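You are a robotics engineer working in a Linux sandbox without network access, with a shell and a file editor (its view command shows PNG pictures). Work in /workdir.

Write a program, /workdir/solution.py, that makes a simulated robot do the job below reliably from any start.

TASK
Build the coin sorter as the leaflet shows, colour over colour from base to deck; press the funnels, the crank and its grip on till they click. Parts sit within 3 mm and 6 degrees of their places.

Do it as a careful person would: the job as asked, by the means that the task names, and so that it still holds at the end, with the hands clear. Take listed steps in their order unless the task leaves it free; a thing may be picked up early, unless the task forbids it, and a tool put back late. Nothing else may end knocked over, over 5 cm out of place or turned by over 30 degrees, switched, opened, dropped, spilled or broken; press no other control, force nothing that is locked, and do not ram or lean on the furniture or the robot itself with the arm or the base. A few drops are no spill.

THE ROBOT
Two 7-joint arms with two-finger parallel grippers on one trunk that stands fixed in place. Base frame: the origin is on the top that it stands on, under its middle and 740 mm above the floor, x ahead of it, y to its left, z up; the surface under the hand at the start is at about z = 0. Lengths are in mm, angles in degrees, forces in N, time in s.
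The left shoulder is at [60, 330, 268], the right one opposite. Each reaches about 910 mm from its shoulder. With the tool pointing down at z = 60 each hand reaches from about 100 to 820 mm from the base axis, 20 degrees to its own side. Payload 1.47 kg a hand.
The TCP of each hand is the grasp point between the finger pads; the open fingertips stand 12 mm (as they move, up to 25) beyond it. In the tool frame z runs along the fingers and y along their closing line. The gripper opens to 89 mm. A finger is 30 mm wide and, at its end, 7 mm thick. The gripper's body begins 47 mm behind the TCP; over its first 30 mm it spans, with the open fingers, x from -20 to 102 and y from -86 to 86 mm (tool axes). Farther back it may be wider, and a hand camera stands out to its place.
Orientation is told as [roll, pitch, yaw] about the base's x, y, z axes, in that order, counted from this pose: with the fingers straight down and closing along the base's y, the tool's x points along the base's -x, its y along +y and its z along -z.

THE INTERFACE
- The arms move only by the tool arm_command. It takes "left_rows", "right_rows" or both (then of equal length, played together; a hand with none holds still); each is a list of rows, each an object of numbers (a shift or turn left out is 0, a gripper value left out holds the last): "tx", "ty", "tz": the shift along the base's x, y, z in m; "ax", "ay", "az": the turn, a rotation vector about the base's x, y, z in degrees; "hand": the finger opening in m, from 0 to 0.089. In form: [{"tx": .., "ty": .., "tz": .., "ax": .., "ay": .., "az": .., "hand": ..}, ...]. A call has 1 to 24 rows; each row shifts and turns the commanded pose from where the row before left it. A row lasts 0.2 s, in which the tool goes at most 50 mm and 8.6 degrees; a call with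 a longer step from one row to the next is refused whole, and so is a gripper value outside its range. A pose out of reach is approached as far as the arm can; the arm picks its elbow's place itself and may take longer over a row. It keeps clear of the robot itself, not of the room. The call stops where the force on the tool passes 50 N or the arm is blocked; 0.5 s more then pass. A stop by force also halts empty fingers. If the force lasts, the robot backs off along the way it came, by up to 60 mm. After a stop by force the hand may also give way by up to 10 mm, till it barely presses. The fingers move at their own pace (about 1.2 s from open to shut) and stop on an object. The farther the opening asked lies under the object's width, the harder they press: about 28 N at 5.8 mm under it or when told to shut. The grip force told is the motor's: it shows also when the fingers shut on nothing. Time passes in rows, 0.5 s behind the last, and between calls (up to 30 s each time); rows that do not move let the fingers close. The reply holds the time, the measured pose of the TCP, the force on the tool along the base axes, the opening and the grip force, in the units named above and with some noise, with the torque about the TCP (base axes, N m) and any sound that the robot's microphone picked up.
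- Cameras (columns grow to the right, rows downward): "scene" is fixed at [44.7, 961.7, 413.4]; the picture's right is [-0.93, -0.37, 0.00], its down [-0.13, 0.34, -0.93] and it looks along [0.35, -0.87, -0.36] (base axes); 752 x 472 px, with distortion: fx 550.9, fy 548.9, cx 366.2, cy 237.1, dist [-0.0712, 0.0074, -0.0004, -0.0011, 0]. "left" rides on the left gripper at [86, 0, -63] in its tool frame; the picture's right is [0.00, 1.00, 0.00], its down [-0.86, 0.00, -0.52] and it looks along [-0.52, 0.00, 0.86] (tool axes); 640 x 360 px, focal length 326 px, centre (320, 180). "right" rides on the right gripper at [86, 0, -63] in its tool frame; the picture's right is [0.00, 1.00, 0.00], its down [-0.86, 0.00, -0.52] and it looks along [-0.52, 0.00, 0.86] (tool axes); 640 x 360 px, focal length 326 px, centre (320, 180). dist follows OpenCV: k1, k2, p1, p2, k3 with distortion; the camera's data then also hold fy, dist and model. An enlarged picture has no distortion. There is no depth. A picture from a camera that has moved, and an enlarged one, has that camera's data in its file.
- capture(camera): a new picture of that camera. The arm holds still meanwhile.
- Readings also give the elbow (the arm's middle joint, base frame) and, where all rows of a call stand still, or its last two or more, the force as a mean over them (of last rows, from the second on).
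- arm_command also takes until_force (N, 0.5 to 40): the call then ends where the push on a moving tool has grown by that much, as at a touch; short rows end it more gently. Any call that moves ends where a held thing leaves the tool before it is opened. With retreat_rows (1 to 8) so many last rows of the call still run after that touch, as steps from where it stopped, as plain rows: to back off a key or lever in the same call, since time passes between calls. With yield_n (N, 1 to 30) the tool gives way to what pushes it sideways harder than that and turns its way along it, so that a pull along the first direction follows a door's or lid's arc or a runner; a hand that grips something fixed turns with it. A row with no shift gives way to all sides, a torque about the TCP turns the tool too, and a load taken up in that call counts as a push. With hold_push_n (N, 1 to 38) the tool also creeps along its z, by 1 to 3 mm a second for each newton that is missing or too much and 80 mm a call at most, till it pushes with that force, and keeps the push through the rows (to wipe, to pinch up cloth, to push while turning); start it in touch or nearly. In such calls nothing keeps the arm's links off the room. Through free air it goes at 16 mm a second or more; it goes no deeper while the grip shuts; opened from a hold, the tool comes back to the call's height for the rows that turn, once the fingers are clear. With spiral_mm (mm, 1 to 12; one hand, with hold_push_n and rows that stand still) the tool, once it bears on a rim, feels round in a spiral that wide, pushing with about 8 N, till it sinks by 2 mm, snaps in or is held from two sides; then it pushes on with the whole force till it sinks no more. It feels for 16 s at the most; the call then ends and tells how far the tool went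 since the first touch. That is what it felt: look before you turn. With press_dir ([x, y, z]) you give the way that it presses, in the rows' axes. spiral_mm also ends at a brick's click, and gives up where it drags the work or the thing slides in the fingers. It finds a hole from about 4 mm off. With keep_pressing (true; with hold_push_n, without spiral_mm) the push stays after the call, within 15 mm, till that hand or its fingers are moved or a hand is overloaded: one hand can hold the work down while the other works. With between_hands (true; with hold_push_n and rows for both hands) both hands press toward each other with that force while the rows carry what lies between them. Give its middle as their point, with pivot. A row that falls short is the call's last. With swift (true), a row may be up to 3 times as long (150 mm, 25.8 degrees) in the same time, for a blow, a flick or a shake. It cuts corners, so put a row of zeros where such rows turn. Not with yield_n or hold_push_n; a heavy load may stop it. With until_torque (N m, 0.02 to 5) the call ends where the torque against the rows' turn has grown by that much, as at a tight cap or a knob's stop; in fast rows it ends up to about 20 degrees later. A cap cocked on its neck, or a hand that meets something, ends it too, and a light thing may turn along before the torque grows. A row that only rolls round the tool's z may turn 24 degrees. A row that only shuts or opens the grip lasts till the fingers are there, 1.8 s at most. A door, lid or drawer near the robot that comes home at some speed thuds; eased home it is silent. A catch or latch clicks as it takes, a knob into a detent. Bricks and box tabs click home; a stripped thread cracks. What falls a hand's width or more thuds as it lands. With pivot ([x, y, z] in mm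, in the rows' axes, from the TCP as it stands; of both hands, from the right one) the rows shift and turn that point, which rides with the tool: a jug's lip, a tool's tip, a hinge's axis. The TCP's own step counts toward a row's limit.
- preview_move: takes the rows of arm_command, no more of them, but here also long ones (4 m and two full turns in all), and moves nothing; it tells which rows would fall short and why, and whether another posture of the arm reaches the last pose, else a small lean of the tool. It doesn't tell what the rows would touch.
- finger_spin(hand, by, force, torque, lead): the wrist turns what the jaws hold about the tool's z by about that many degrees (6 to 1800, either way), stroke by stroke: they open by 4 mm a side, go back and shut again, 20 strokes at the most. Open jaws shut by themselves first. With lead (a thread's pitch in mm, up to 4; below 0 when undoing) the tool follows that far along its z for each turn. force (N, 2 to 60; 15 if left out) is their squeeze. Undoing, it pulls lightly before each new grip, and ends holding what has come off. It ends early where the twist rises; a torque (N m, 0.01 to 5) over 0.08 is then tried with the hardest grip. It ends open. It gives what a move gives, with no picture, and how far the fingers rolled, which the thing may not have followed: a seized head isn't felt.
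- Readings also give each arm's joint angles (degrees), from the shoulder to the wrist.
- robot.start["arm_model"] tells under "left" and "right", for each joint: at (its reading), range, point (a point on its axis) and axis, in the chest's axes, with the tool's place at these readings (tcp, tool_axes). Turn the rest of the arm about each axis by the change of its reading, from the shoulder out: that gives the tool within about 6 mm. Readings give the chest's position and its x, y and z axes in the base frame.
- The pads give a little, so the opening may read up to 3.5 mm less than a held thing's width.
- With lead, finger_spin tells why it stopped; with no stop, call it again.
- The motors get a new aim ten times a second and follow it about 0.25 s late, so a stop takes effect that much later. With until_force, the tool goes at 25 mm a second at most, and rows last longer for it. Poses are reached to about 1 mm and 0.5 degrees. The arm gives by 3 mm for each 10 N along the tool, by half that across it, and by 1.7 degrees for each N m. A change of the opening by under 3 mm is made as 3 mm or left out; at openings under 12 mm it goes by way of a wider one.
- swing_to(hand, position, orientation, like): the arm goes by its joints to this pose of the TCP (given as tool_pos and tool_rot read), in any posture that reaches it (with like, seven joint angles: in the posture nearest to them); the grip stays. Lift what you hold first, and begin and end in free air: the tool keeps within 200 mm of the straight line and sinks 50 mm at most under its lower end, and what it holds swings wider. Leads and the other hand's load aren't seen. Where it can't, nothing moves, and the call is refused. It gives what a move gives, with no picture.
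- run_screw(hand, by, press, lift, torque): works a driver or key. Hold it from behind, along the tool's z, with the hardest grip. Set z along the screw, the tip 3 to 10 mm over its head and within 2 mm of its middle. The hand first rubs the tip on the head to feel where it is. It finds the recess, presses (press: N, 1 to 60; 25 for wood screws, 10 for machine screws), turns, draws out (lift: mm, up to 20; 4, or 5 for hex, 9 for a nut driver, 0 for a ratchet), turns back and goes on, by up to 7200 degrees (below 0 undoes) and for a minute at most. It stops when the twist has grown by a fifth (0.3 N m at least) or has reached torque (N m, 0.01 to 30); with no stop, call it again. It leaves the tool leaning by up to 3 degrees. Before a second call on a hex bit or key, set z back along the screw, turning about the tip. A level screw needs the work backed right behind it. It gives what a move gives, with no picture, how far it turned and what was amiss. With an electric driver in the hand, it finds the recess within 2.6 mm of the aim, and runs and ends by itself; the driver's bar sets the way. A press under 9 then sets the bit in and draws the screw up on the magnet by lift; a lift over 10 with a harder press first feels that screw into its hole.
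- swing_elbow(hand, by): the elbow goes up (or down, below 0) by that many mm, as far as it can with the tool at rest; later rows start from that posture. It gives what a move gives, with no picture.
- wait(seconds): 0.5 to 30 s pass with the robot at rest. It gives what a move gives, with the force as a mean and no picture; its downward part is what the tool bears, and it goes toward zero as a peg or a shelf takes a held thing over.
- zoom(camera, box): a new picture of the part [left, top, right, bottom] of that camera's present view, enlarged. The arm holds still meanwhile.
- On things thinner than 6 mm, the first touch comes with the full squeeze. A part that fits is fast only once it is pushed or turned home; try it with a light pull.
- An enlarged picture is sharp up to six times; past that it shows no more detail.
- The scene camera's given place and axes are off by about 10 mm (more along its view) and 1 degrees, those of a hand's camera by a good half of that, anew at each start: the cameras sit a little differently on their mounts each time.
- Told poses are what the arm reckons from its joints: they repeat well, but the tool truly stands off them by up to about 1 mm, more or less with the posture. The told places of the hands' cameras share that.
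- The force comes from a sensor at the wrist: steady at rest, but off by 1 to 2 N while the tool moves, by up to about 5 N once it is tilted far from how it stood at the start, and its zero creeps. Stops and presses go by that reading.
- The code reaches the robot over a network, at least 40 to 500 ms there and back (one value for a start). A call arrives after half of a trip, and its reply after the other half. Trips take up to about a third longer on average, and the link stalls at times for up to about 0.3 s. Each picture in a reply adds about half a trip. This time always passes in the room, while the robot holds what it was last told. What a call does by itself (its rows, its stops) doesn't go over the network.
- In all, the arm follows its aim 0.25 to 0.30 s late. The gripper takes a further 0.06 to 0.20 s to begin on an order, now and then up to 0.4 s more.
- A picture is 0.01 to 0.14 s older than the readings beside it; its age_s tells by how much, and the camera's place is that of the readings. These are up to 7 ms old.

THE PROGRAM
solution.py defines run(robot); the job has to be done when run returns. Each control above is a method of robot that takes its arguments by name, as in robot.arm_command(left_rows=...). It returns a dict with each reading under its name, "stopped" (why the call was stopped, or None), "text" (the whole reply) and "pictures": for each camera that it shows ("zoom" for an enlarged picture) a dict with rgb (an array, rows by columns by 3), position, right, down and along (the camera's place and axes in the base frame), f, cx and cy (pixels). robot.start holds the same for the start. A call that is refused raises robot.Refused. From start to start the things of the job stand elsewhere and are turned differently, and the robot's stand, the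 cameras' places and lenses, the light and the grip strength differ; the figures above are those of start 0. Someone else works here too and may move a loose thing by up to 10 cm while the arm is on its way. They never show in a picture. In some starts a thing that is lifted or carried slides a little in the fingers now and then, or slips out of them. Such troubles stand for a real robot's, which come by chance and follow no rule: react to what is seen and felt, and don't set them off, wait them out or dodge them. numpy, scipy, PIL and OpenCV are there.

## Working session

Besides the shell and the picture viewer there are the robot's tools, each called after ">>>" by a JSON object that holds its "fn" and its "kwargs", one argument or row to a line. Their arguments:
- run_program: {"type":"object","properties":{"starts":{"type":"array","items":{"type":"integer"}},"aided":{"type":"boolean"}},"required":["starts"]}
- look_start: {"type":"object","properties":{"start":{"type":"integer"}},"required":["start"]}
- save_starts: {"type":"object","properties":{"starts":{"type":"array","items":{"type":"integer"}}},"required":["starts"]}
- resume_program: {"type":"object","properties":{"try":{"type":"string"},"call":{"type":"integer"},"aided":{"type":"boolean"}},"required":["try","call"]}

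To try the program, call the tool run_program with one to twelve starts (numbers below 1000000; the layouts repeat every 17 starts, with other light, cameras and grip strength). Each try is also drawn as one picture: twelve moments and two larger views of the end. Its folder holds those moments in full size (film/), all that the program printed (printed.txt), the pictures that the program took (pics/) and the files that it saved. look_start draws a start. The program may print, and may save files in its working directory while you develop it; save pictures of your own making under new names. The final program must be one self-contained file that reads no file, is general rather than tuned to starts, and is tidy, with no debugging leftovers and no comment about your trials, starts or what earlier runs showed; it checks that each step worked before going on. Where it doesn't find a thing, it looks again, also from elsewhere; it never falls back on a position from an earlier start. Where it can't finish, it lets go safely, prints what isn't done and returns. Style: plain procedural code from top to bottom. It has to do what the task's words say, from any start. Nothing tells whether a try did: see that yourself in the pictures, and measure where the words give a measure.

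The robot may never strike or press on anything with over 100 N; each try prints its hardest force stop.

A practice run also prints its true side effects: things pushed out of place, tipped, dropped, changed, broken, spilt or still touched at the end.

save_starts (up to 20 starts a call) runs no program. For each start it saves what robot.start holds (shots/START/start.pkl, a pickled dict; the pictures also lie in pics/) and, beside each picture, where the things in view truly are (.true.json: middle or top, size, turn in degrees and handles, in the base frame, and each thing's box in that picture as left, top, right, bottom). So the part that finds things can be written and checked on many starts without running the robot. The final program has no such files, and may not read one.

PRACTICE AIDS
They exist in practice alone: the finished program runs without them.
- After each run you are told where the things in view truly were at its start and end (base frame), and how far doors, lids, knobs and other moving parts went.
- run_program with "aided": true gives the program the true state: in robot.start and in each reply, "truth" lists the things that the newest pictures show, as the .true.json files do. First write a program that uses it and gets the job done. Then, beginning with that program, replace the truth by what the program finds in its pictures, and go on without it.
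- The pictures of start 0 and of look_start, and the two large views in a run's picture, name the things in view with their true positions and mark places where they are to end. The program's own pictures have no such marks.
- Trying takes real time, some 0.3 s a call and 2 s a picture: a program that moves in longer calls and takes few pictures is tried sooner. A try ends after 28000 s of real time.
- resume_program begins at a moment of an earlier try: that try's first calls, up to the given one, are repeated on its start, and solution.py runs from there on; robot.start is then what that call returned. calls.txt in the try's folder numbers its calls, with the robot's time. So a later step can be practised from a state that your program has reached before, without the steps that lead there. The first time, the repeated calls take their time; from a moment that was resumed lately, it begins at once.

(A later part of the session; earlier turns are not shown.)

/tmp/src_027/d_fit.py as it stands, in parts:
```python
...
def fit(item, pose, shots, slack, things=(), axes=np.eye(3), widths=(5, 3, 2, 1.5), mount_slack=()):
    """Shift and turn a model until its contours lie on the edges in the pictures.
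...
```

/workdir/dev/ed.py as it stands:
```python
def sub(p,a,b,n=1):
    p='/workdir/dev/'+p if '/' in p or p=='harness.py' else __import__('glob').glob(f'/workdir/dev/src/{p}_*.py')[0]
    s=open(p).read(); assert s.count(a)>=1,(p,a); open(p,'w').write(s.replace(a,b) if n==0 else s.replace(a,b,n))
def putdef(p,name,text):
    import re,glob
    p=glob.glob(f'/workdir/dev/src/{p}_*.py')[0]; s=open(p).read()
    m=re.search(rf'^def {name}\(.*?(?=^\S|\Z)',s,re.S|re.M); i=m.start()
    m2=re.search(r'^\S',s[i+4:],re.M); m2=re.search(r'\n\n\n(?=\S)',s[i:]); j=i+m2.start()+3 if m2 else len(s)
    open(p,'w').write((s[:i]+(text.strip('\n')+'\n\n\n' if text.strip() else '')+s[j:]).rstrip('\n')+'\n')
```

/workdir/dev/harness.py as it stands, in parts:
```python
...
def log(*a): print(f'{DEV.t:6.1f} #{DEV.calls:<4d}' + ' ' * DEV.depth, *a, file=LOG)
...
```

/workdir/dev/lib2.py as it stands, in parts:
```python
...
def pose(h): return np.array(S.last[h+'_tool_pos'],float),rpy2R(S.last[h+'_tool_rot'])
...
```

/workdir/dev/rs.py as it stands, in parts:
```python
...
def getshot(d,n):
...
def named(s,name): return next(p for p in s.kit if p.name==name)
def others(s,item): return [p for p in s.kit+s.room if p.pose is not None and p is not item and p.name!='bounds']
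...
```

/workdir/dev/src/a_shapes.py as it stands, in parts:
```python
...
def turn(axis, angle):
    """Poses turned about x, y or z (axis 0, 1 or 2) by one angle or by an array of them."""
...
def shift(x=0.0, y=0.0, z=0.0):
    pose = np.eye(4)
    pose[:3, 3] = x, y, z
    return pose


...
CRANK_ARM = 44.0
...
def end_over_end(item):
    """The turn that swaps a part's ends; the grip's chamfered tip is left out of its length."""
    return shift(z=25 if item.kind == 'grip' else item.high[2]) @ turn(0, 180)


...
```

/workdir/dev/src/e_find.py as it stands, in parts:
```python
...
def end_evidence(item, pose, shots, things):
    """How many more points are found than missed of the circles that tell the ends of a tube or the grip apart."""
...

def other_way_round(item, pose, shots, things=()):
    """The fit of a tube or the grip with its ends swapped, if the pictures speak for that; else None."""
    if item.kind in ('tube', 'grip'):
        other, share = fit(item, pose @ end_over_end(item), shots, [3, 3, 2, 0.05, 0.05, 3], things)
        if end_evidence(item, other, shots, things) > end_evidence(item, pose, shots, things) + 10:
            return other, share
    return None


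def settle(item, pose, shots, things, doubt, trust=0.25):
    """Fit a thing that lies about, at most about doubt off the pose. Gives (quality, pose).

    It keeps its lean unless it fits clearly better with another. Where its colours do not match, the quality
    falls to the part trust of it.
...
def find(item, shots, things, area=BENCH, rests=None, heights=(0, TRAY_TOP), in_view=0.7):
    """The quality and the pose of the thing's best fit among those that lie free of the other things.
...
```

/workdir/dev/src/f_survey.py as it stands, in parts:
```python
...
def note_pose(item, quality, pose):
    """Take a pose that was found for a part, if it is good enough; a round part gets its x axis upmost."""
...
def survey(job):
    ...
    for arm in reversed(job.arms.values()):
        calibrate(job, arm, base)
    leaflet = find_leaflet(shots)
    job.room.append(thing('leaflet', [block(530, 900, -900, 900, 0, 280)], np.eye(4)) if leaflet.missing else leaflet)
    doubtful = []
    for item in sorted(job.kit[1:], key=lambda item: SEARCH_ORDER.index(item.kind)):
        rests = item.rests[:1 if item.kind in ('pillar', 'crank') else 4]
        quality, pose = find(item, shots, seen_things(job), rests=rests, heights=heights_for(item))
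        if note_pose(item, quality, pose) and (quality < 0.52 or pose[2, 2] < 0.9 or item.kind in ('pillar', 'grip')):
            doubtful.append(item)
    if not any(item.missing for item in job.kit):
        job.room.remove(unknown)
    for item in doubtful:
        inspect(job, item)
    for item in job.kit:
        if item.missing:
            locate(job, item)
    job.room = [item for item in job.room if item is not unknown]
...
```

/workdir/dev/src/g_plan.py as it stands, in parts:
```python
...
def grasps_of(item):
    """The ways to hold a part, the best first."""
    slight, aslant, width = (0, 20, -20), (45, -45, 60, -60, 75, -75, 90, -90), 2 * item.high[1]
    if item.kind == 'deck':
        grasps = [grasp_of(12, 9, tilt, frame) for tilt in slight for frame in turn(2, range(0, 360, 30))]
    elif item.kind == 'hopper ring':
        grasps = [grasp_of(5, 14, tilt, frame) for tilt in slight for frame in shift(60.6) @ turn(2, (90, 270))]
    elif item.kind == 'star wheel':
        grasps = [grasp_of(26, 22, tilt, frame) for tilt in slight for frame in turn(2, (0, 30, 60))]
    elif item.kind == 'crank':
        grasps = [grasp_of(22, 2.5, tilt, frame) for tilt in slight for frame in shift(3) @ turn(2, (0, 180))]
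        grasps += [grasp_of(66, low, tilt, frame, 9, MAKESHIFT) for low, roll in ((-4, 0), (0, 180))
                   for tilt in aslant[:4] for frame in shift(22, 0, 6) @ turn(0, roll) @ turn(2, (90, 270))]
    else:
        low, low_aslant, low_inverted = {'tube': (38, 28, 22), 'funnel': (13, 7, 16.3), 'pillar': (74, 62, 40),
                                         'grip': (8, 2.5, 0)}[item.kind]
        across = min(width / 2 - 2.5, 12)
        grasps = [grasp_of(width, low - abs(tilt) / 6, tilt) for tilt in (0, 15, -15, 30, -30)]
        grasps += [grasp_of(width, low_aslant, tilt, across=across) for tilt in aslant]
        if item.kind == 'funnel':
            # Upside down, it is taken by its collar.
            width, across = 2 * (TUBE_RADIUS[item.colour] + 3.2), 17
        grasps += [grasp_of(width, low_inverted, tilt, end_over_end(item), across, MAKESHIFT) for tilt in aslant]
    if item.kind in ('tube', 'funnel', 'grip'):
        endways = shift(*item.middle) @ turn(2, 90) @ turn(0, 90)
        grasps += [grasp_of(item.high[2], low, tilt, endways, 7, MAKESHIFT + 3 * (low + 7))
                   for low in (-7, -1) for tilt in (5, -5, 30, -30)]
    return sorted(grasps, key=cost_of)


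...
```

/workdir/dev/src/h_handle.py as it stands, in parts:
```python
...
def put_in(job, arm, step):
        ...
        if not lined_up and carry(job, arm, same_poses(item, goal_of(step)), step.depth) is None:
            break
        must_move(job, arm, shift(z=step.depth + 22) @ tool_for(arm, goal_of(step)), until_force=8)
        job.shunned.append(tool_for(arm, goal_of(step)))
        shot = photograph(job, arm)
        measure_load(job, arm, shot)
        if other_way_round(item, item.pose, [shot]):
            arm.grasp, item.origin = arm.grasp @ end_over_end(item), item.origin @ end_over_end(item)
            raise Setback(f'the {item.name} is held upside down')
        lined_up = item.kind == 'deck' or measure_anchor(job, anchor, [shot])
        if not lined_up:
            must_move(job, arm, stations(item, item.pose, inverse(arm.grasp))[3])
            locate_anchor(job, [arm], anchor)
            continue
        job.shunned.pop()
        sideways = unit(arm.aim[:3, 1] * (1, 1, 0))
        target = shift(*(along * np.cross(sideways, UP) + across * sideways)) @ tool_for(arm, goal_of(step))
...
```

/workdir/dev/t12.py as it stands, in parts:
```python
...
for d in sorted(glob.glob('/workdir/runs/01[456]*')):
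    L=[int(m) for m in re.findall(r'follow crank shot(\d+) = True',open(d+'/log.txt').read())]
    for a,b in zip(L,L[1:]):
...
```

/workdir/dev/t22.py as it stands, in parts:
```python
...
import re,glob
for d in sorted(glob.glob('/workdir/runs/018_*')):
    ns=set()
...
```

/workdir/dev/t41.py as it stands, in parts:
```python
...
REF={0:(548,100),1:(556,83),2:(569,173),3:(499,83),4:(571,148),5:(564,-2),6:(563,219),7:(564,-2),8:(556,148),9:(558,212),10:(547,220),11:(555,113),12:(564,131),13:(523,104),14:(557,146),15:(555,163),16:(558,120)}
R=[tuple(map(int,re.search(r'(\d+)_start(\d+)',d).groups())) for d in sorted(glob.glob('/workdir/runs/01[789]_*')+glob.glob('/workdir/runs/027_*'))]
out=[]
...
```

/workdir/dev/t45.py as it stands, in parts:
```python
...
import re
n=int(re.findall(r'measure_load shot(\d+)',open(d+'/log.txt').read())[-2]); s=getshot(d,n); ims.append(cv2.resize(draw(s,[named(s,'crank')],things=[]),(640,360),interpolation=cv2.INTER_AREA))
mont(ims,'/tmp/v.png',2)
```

View /tmp/v.png

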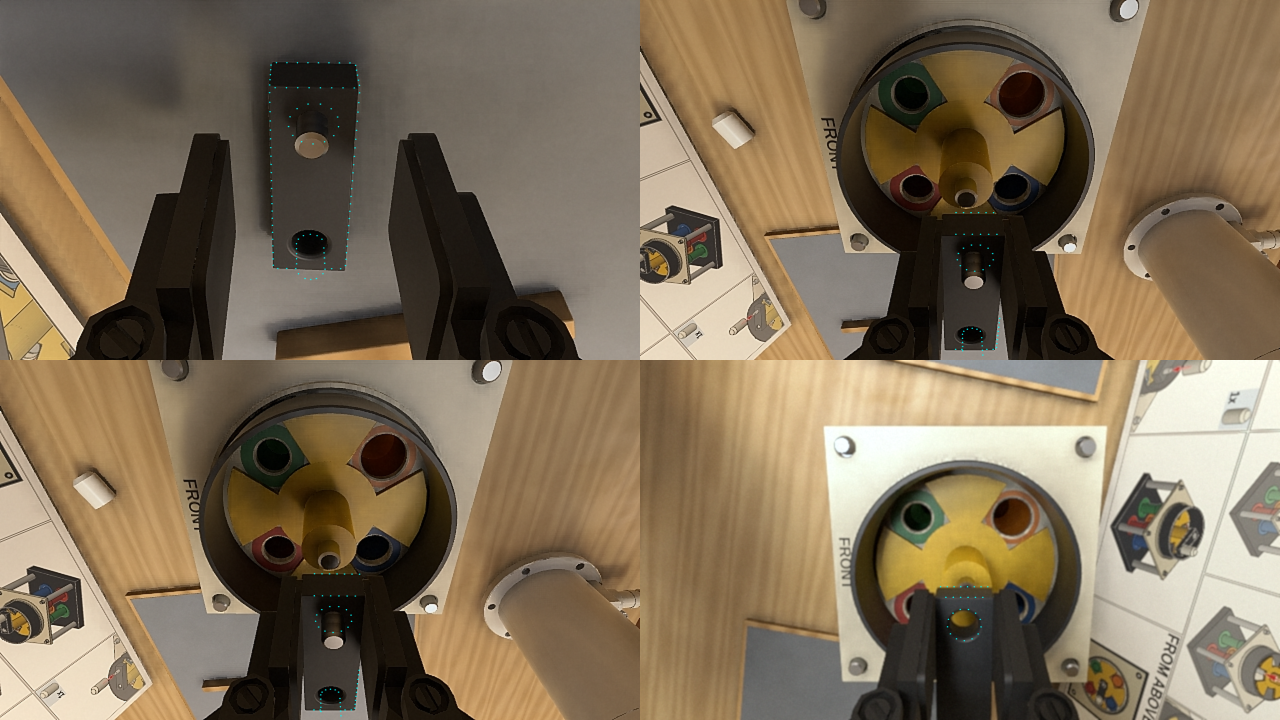

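```bash
cd /workdir/dev; python - <<'P'
from ed import *
sub('a','''    return shift(z=25 if item.kind == 'grip' else item.high[2]) @ turn(0, 180)
''','''    if item.kind == 'crank':
        return shift(CRANK_ARM) @ turn(2, 180)
    return shift(z=25 if item.kind == 'grip' else item.high[2]) @ turn(0, 180)
''')
putdef('e','other_way_round','''
def other_way_round(item, pose, shots, things=()):
    """The fit of a tube, the grip or the crank with its ends swapped, if the pictures speak for that; else None."""
    if item.kind not in ('tube', 'grip', 'crank'):
        return None
    slack = [3, 3, 2, 0.05, 0.05, 3]
    other, share = fit(item, pose @ end_over_end(item), shots, slack, things)
    if item.kind == 'crank':
        swapped = share > fit(item, pose, shots, slack, things)[1] + 0.05
    else:
        swapped = end_evidence(item, other, shots, things) > end_evidence(item, pose, shots, things) + 10
    return (other, share) if swapped else None
''')
sub('h',"is held upside down","is held the wrong way round")
sub('f',"""        if note_pose(item, quality, pose) and (quality < 0.52 or pose[2, 2] < 0.9 or item.kind in ('pillar', 'grip')):
            doubtful.append(item)""","""        deceptive = item.kind in ('pillar', 'crank', 'grip')
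        if note_pose(item, quality, pose) and (deceptive or quality < 0.52 or pose[2, 2] < 0.9):
            doubtful.append(item)""")
P
cat > t46.py <<'P'
from rs import *
import glob,re
for d in sorted(glob.glob('/workdir/runs/027_*')+glob.glob('/workdir/runs/018_*'))[int(sys.argv[1])::2]:
    t=open(d+'/log.txt').read(); i=t.find('> do_step crank')
    if i<0: continue
    N=[int(x) for x in re.findall(r'follow crank shot(\d+)',t[i:])[:2]+re.findall(r'measure_load shot(\d+)',t[i:])[:1]]; out=[]
    for n in N:
        s=getshot(d,n); it=named(s,'crank')
        if it.pose is None: continue
        T=others(s,it); sl=[3,3,2,.05,.05,3]; P=settle(it,it.pose,[s],T,2)[1] if n!=N[-1] else it.pose; P=P if P[:3,0]@it.pose[:3,0]>0 else P@end_over_end(it)
        out.append(f'{fit(it,P,[s],sl,T)[1]:.2f}/{fit(it,P@end_over_end(it),[s],sl,T)[1]:.2f}')
    print(d[-3:],*out,end=' | ')
P
OMP_NUM_THREADS=1 python t46.py 0 > /tmp/a & OMP_NUM_THREADS=1 python t46.py 1; wait; cat /tmp/a
```

```text
105 0.89/0.67 0.73/0.58 0.80/0.56 | 109 0.90/0.68 0.82/0.64 0.75/0.53 | 114 0.86/0.69 0.83/0.63 0.74/0.56 | 116 0.79/0.60 0.77/0.65 0.53/0.39 | 118 0.87/0.68 0.78/0.65 0.15/0.21 | 341 0.82/0.68 0.75/0.61 0.67/0.42 | 343 0.83/0.65 0.77/0.59 0.85/0.55 | 346 0.81/0.68 0.77/0.63 0.75/0.43 | 349 0.86/0.68 0.87/0.69 0.70/0.47 | 353 0.81/0.64 0.75/0.64 0.76/0.49 | 355 0.87/0.72 0.77/0.64 0.84/0.33 | 102 0.86/0.65 0.82/0.61 0.86/0.57 | 107 0.89/0.71 0.83/0.62 0.93/0.47 | 110 0.87/0.69 0.78/0.62 0.79/0.52 | 113 0.85/0.74 0.81/0.66 0.82/0.43 | 115 0.89/0.66 0.84/0.67 0.77/0.51 | 117 0.83/0.65 0.75/0.60 0.85/0.32 | 340 0.83/0.62 0.75/0.59 0.79/0.49 | 347 0.89/0.67 0.73/0.57 0.70/0.49 | 350 0.66/0.78 0.67/0.87 0.50/0.85 | 354 0.77/0.64 0.74/0.60 0.73/0.41 | 
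```

```bash
cd /workdir; ls; wc -l dev/src/*.py; cat dev/build.sh
```

```text
__pycache__
dev
pics
runs
shots
solution.py
start0
   302 dev/src/a_shapes.py
   393 dev/src/b_arm.py
    98 dev/src/c_look.py
   175 dev/src/d_fit.py
   277 dev/src/e_find.py
   171 dev/src/f_survey.py
   211 dev/src/g_plan.py
   314 dev/src/h_handle.py
   246 dev/src/i_main.py
  2187 total
#!/bin/bash
# usage: build.sh [extra files]; concatenates src into ../solution.py
cd /workdir/dev
python - "$@" <<'P'
import glob,sys
parts=[open(f).read().strip('\n') for f in sorted(glob.glob('src/*.py'))+sys.argv[1:]]
open('../solution.py','w').write('\n\n\n'.join(parts)+'\n')
P
python -m py_compile ../solution.py && wc -l ../solution.py
```

```bash
cd /workdir/dev; cat src/a_shapes.py src/c_look.py
```

```text
"""Build the coin sorter from its kit, in the order that the leaflet shows.

Lengths are in mm, angles in degrees, forces in N. A pose is a 4 x 4 matrix.
"""
from operator import attrgetter, itemgetter

import cv2
import numpy as np
from scipy.optimize import least_squares
from scipy.spatial.transform import Rotation


class Record:
    """A bundle of named values."""

    def __init__(self, **values):
        vars(self).update(values)


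class Setback(Exception):
    """A step did not work out; the text says why."""


# ---------------------------------------------------------------- poses

UP = np.array([0.0, 0.0, 1.0])
LEVEL = np.eye(4)


def turn(axis, angle):
    """Poses turned about x, y or z (axis 0, 1 or 2) by one angle or by an array of them."""
    angle = np.radians(np.asarray(angle, float))
    i, j = (axis + 1) % 3, (axis + 2) % 3
    pose = np.tile(np.eye(4), angle.shape + (1, 1))
    pose[..., i, i] = pose[..., j, j] = np.cos(angle)
    pose[..., j, i] = np.sin(angle)
    pose[..., i, j] = -np.sin(angle)
    return pose


def shift(x=0.0, y=0.0, z=0.0):
    pose = np.eye(4)
    pose[:3, 3] = x, y, z
    return pose


def varied(pose, change, pivot=(0, 0, 0)):
    """The pose shifted by change[:3] and turned by change[3:] about a point of its own."""
    centre = place(pose, np.asarray(pivot, float))
    spin = np.eye(4)
    spin[:3, :3] = Rotation.from_rotvec(change[3:], degrees=True).as_matrix()
    return shift(*(centre + change[:3])) @ spin @ shift(*-centre) @ pose


def place(pose, points):
    """Points of a pose's own frame in the outer frame; a stack of poses gives a stack of them."""
    origin = pose[..., :3, 3] if pose.ndim == 2 else pose[..., None, :3, 3]
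    return points @ np.swapaxes(pose[..., :3, :3], -1, -2) + origin


def norm(vectors):
    return np.sqrt((np.asarray(vectors) ** 2).sum(-1))


def unit(vectors):
    return vectors / np.maximum(norm(vectors), 1e-9)[..., None]


def angle_between(a, b):
    return np.degrees(np.arccos(np.clip((a * b).sum(-1), -1, 1)))


def yaw_of(pose):
    return np.degrees(np.arctan2(pose[1, 0], pose[0, 0]))


def around(radius, angles):
    angles = np.radians(np.asarray(angles, float))
    return np.stack([radius * np.cos(angles), radius * np.sin(angles)], -1)


inverse = np.linalg.inv
first, cost_of = itemgetter(0), attrgetter('cost')
FINGERS_DOWN = turn(1, 180)


# ---------------------------------------------------------------- solids and the kit

def lathe(profile, at=(0, 0)):
    """A solid made by turning a closed (radius, height) outline about an upright axis."""
    profile = np.array(profile, float)
    low = np.r_[np.subtract(at, profile[:, 0].max()), profile[:, 1].min()]
    high = np.r_[np.add(at, profile[:, 0].max()), profile[:, 1].max()]
    return Record(outline=profile, axis=np.array(at, float), low=low, high=high)


def slab(outline, bottom, top):
    """A solid made by raising a closed (x, y) outline."""
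    outline = np.array(outline, float)
    return Record(outline=outline, axis=None, low=np.r_[outline.min(0), bottom], high=np.r_[outline.max(0), top])


def block(x0, x1, y0, y1, bottom, top):
    return slab([(x0, y0), (x1, y0), (x1, y1), (x0, y1)], bottom, top)


def thing(name, solids, pose=None, **more):
    low = np.min([s.low for s in solids], 0)
    high = np.max([s.high for s in solids], 0)
    return Record(name=name, solids=solids, pose=pose, low=low, high=high, middle=(low + high) / 2,
                  missing=pose is None, **more)


def outline_distance(outline, points, closed_on_axis):
    """Signed distance of plane points from a closed outline."""
    x, y = points[:, 0], points[:, 1]
    nearest = np.full(len(points), np.inf)
    inside = np.zeros(len(points), bool)
    for (ax, ay), (bx, by) in zip(outline, np.roll(outline, -1, 0)):
        if closed_on_axis and ax == bx == 0:
            continue
        dx, dy = bx - ax, by - ay
        t = np.clip(((x - ax) * dx + (y - ay) * dy) / (dx * dx + dy * dy), 0, 1)
        nearest = np.minimum(nearest, (x - ax - t * dx) ** 2 + (y - ay - t * dy) ** 2)
        if dy:
            inside ^= ((ay > y) != (by > y)) & (x < ax + (y - ay) * dx / dy)
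    return np.sqrt(nearest) * np.where(inside, -1, 1)


def distance(things, points, limit):
    """Signed distance of points from the nearest of the things, told up to the limit (one for each point)."""
    flat = points.reshape(-1, 3)
    best = np.broadcast_to(limit, points.shape[:-1]).astype(float).ravel()
    if not len(flat):
        return best.reshape(points.shape[:-1])
    low, high = flat.min(0) - best.max(), flat.max(0) + best.max()
    for item in things:
        centre = place(item.pose, item.middle)
        half = np.abs(item.pose[:3, :3]) @ (item.high - item.middle)
        if (centre + half < low).any() or (centre - half > high).any():
            continue
        own = (flat - item.pose[:3, 3]) @ item.pose[:3, :3]
        for solid in item.solids:
            gap = np.maximum(solid.low - own, own - solid.high)
            near = np.flatnonzero(np.maximum(np.maximum(gap[:, 0], gap[:, 1]), gap[:, 2]) < best)
            if not len(near):
                continue
            if solid.axis is None:
                side, cap = outline_distance(solid.outline, own[near, :2], False), gap[near, 2]
                found = np.hypot(np.maximum(side, 0), np.maximum(cap, 0)) + np.minimum(np.maximum(side, cap), 0)
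            else:
                found = outline_distance(solid.outline, np.c_[norm(own[near, :2] - solid.axis), own[near, 2]], True)
            best[near] = np.minimum(best[near], found)
    return best.reshape(points.shape[:-1])


def surface(solids, spacing):
    """Points spread over the faces of the solids."""
    points = []
    for solid in solids:
        for a, b in zip(solid.outline, np.roll(solid.outline, -1, 0)):
            for u, v in np.linspace(a, b, int(norm(b - a) / spacing) + 1, endpoint=False):
                if solid.axis is None:
                    points += [(u, v, solid.low[2]), (u, v, solid.high[2])]
                else:
                    count = 4 * int(np.pi * u / spacing / 2 + 1) if u else 1
                    points += [(*xy, v) for xy in solid.axis + around(u, np.arange(count) * 360 / count)]
    return np.array(points)


# The sorter's frame: x to its right and y to its back, as the leaflet's view from above has them.
SOCKETS = {'green': (-30, -30), 'red': (30, -30), 'blue': (30, 30), 'orange': (-30, 30)}
TUBE_RADIUS = {'green': 12.45, 'red': 13.03, 'blue': 14.1, 'orange': 15.63}
CORNERS = [(-73, -73), (73, -73), (73, 73), (-73, 73)]
TRAY_TOP = 8.0
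CRANK_ARM = 44.0


def part(kind, colour, solids, rests, marks=(), paint=None, period=0, two_ended=False, leans=()):
    """A part of the kit, with its origin under its axis.

    rests are the turns with which it may lie about, the likeliest first, and leans are the further tilts with
    which it may lodge on something; marks are circles (x, y, z, radius) that show on it; paint holds points of it
    by their colour; period is the turn about its axis after which it looks the same (0 where it is round).
    """
    name = f'{colour} {kind}' if kind in ('tube', 'funnel') else kind
    skin = surface(solids, 9.0)
    paint = paint or {colour: skin[np.random.default_rng(0).permutation(len(skin))[:24]]}
    return thing(name, solids, kind=kind, colour=colour, rests=rests, marks=marks, paint=paint, period=period,
                 two_ended=two_ended, leans=turn(0, leans), skin=skin, ruled_out=[], origin=None)


def end_over_end(item):
    """The turn that swaps a part's ends; the grip's chamfered tip is left out of its length."""
    if item.kind == 'crank':
        return shift(CRANK_ARM) @ turn(2, 180)
    return shift(z=25 if item.kind == 'grip' else item.high[2]) @ turn(0, 180)


def same_poses(item, pose):
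    """The poses in which a part, turned about its axis, is just as in this one."""
    return pose @ turn(2, np.arange(0, 360, item.period or 15))


def aligned(item, pose, reference):
    """Of the poses in which a part is just as in this one, the one that is nearest to the reference."""
    if item.two_ended and pose[:3, 2] @ reference[:3, 2] < 0:
        pose = pose @ end_over_end(item)
    relative = inverse(pose) @ reference
    spin = np.degrees(np.arctan2(relative[1, 0] - relative[0, 1], relative[0, 0] + relative[1, 1]))
    return pose @ turn(2, item.period * round(spin / item.period) if item.period else spin)


def pose_error(item, pose, goal):
    """How far a part is from a goal, in mm and in degrees."""
    relative = inverse(goal) @ aligned(item, pose, goal)
    return (norm(place(relative, item.middle) - item.middle),
            np.degrees(Rotation.from_matrix(relative[:3, :3]).magnitude()))


def posed(item, pose):
    return Record(**{**vars(item), 'pose': pose})


def middle_of(item):
    return place(item.pose, item.middle)


def underside(item, pose):
    return place(pose, item.skin)[:, 2].min()


def grounded(item, pose):
    """The pose shifted so that the part lies on the bench with its middle over the origin."""
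    return shift(*-place(pose, item.middle)[:2], -underside(item, pose)) @ pose


def painted_rings(radius, height):
    return {colour: np.c_[xy + around(radius, np.arange(0, 360, 45)), np.full(8, height)]
            for colour, xy in SOCKETS.items()}


def make_leaflet():
    return part('leaflet', 'paper', [block(-210, 210, -3, 0, 0, 297)], [shift(z=4) @ turn(0, 28)])


def make_kit():
    """All parts, in the order of the leaflet."""
    rings = [(x, y, 21, r) for c, (x, y) in SOCKETS.items() for r in (25, TUBE_RADIUS[c] + 1.5)]
    kit = [part('base', 'dark', [block(-92, 92, -92, 92, 0, 21)], [LEVEL],
                rings + [(x, y, 21, 6.3) for x, y in CORNERS], painted_rings(21, 21), period=360)]
    for colour, r in TUBE_RADIUS.items():
        profile = [(0, 0), (r - 1, 0), (r, 1), (r, 63.2), (r - 0.6, 64), (r - 3.1, 64), (r - 3.1, 3), (0, 3)]
        kit.append(part('tube', colour, [lathe(profile)], turn(0, [0, 90]), leans=(75, 105)))
    for colour, r in TUBE_RADIUS.items():
        profile = [(r + 1.2, 0), (r + 3.2, 0), (r + 3.2, 9), (22, 18), (22, 26), (19.4, 26), (r - 3.3, 9),
                   (r + 0.3, 8)]
        kit.append(part('funnel', colour, [lathe(profile)], turn(0, [0, 16, 180, 75, 90, 105]),
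                        leans=(35, 55, 130, 160)))
    for _ in CORNERS:
        profile = [(0, 0), (4, 0), (5, 1), (5, 12), (9, 12), (9, 98), (5, 98), (5, 109), (4, 110), (0, 110)]
        kit.append(part('pillar', 'steel', [lathe(profile)], turn(0, [0, 90]), two_ended=True, leans=(78,)))
    lip = lathe([(64.5, 6), (66.5, 6), (66.5, 12), (64.5, 12)])
    post = lathe([(0, 6), (6, 6), (6, 32.4), (4.4, 34), (0, 34)])
    marks = [(x, y, 6, 17) for x, y in SOCKETS.values()] + [(x, y, 5.3, 5.5) for x, y in CORNERS]
    kit.append(part('deck', 'cream', [block(-85, 85, -85, 85, 0, 6), lip, post], [LEVEL], marks,
                    painted_rings(15.5, 6), period=360))
    profile = [(59.7, 0), (62.2, 0), (63, 0.8), (63, 35.2), (62.2, 36), (59.7, 36)]
    kit.append(part('hopper ring', 'dark', [lathe(profile)], [LEVEL], two_ended=True))
    blade = [(57, -25.3), (57, -12.6), (57, 0), (57, 12.6), (57, 25.3), (29, 20), (29, 36.7), (29, 53.3), (29, 70)]
    star = [around(r, a + quarter) for quarter in (0, 90, 180, 270) for r, a in blade]
    hub = lathe([(0, 4), (13, 4), (13, 44), (5, 44), (5, 54), (4, 55), (0, 55)])
    kit.append(part('star wheel', 'yellow', [slab(star, 0, 4), hub], [LEVEL], period=90))
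    pin = lathe([(0, 12), (4, 12), (4, 21), (3.2, 22), (0, 22)], at=(CRANK_ARM, 0))
    kit.append(part('crank', 'dark', [block(-11, 55, -11, 11, 0, 12), pin],
                    [*turn(0, [0, 90, -90]), turn(1, 191)], [(0, 0, 12, 6.4), (0, 0, 0, 6.4)], period=360))
    profile = [(4.5, 0), (10.5, 0), (10.5, 25), (6.9, 29.2), (0, 29.2), (0, 11), (4.5, 11)]
    kit.append(part('grip', 'cream', [lathe(profile)], turn(0, [90, 0, 180]), [(0, 0, 29.2, 6.9)], leans=(72, 108)))
    return kit


def make_steps(kit):
    """The leaflet's steps: which part goes where on which other part, how deep it goes in, and whether it clicks."""
    named = {item.name: item for item in kit}
    base, deck, star, crank = (named[name] for name in ('base', 'deck', 'star wheel', 'crank'))
    pillars = [item for item in kit if item.kind == 'pillar']
    stages = [
        [(named[colour + ' tube'], base, shift(x, y, 9), 12, False) for colour, (x, y) in SOCKETS.items()],
        [(named[colour + ' funnel'], base, shift(x, y, 65), 8, True) for colour, (x, y) in SOCKETS.items()],
        [(pillar, base, shift(x, y, 9), 12, False) for pillar, (x, y) in zip(pillars, CORNERS)],
        [(deck, base, shift(z=107), 12, False)],
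        [(named['hopper ring'], deck, shift(z=6), 6, False)],
        [(star, deck, shift(z=6.5), 28, False)],
        [(crank, star, shift(z=44), 11, True)],
        [(named['grip'], crank, shift(CRANK_ARM, 0, 12), 10, True)],
    ]
    return [Record(stage=number, item=item, anchor=anchor, offset=offset, depth=depth, clicks=clicks, clicked=False,
                   tries=0) for number, stage in enumerate(stages) for item, anchor, offset, depth, clicks in stage]


def goal_of(step):
    return step.anchor.pose @ step.offset
# ---------------------------------------------------------------- taking pictures

CAMERA_TILT = 31.2
CAMERA = shift(86, 0, -63) @ turn(1, -CAMERA_TILT) @ turn(2, 90)
FOCAL, PICTURE = 326.4, np.array([640, 360])


def photograph(job, arm, item=None, margin=12):
    """A picture from the hand's camera; with a thing given, it is enlarged to just hold that with a margin."""
    pause(job)
    box = None
    if item is not None:
        corners = np.mgrid[-1:2:2, -1:2:2, -1:2:2].reshape(3, -1).T
        points = place(item.pose, item.middle + corners * (item.high - item.middle + margin))
        seen = place(inverse(tool_of(job, arm) @ CAMERA @ arm.mount), points)
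        pixels = seen[:, :2] / np.maximum(seen[:, 2:], 1) * FOCAL + PICTURE / 2
        share = max((np.ptp(pixels, axis=0) / PICTURE).max(), 0.25)
        if share < 0.8:
            half = np.array([16, 9]) * int(share * 20 + 1)
            centre = np.clip((pixels.min(0) + pixels.max(0)) / 2, half, PICTURE - half).astype(int)
            box = np.r_[centre - half, centre + half].tolist()
    if box is None:
        picture = order(job, 'capture', camera=arm.name)['pictures'][arm.name]
    else:
        picture = order(job, 'zoom', camera=arm.name, box=box)['pictures']['zoom']
    tool = tool_of(job, arm)
    return Record(arm=arm, rgb=picture['rgb'], tool=tool, focal=picture['f'],
                  centre=np.array([picture['cx'], picture['cy']]) - 0.5,
                  fingers=thing('fingers', finger_solids(opening_of(job, arm)), tool), layers={})


def camera_of(shot):
    return shot.tool @ CAMERA @ shot.arm.mount


def in_plain_sight(eye, points, things):
    """Which of the points an eye sees past the things."""
    rays = points[:, None] + unit(eye - points)[:, None] * (np.linspace(1.2, 14, 50) ** 2)[:, None]
    return distance(things, rays, 0.0).min(1) > -0.2


def sight_is_clear(job, arm, joints, target):
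    """Whether the camera, in this posture, sees the target past the robot's own links."""
    other = other_arm(job, arm)
    own, radii, tool = arm_balls(arm, joints)
    others, other_radii, _ = arm_balls(other, other.rest)
    links = len(arm.balls)
    centres, radii = np.r_[own[0, :links], others[0]], np.r_[radii[:links], other_radii]
    ray = np.linspace(place(tool[0], CAMERA[:3, 3]), target, 25)[3:-2]
    screens = [item for item in job.room if item.name in ('foot', 'stand', 'mast', 'leaflet')]
    return (norm(ray[:, None] - centres) - radii).min() > 10 and distance(screens, ray, 15).min() > 10


def go_and_face(job, arms, target, reach, lean=0.0, elsewhere=(), item=None):
    """Bring a hand's camera to look at the target from that far off, and tell which arm it is.

    The view leans from the vertical by about lean; it comes from another side than the places in elsewhere,
    and from one where little hides the thing; of a tube or the grip it shows an end.
    """
    points = target[None] + 10 * UP if item is None else place(item.pose, item.skin[::len(item.skin) // 30 + 1])
    for _ in range(5):
        options = []
        for tilt, yaw in ((tilt, yaw) for tilt in (0, 15, 30, 45) for yaw in range(0, 360, 30)):
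            camera = shift(*target) @ turn(2, yaw + 90) @ turn(0, 180 - tilt) @ shift(z=-reach)
            tool = camera @ inverse(CAMERA)
            sameness = sum(max(0, 40 - angle_between(unit(eye - target), -camera[:3, 2])) for eye in elsewhere)
            shown = in_plain_sight(camera[:3, 3], points, seen_things(job, item)).mean()
            if item is not None and item.kind in ('tube', 'grip'):
                shown *= 0.4 + abs(camera[:3, 2] @ item.pose[:3, 2])
            for arm in arms:
                balls = gripper_balls(OPEN) if arm.load is None else hand_balls(job, arm)
                gap = room_for(obstacles(job), place(tool, balls[:, :3]), balls[:, 3])
                found = best_posture(job, arm, [tool]) if gap > 20 else None
                if found and sight_is_clear(job, arm, found[1], target):
                    cost = found[0] + 2 * abs(tilt - lean) + 3 * sameness - 150 * shown + 15 * arm.resting
                    options.append((cost, arm, found[1]))
        if not options:
            reach += 50
            continue
        _, arm, joints = min(options, key=first)
        try:
            travel(job, arm, joints)
        except Setback:
            continue
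        if arm.load is None and opening_of(job, arm) < OPEN - 5:
            set_fingers(job, arm, OPEN)
        return arm
    raise Setback('no camera can be brought to look there')


def look_around(job, arms, target, views, item=None, margin=25):
    """Pictures of a place, or of the thing there, each from another side; views are their distances and leans."""
    shots = []
    for reach, lean in views:
        arm = go_and_face(job, arms, target, reach, lean, [camera_of(shot)[:3, 3] for shot in shots], item)
        arms = [arm]
        shots.append(photograph(job, arm, item, margin))
    return shots
```

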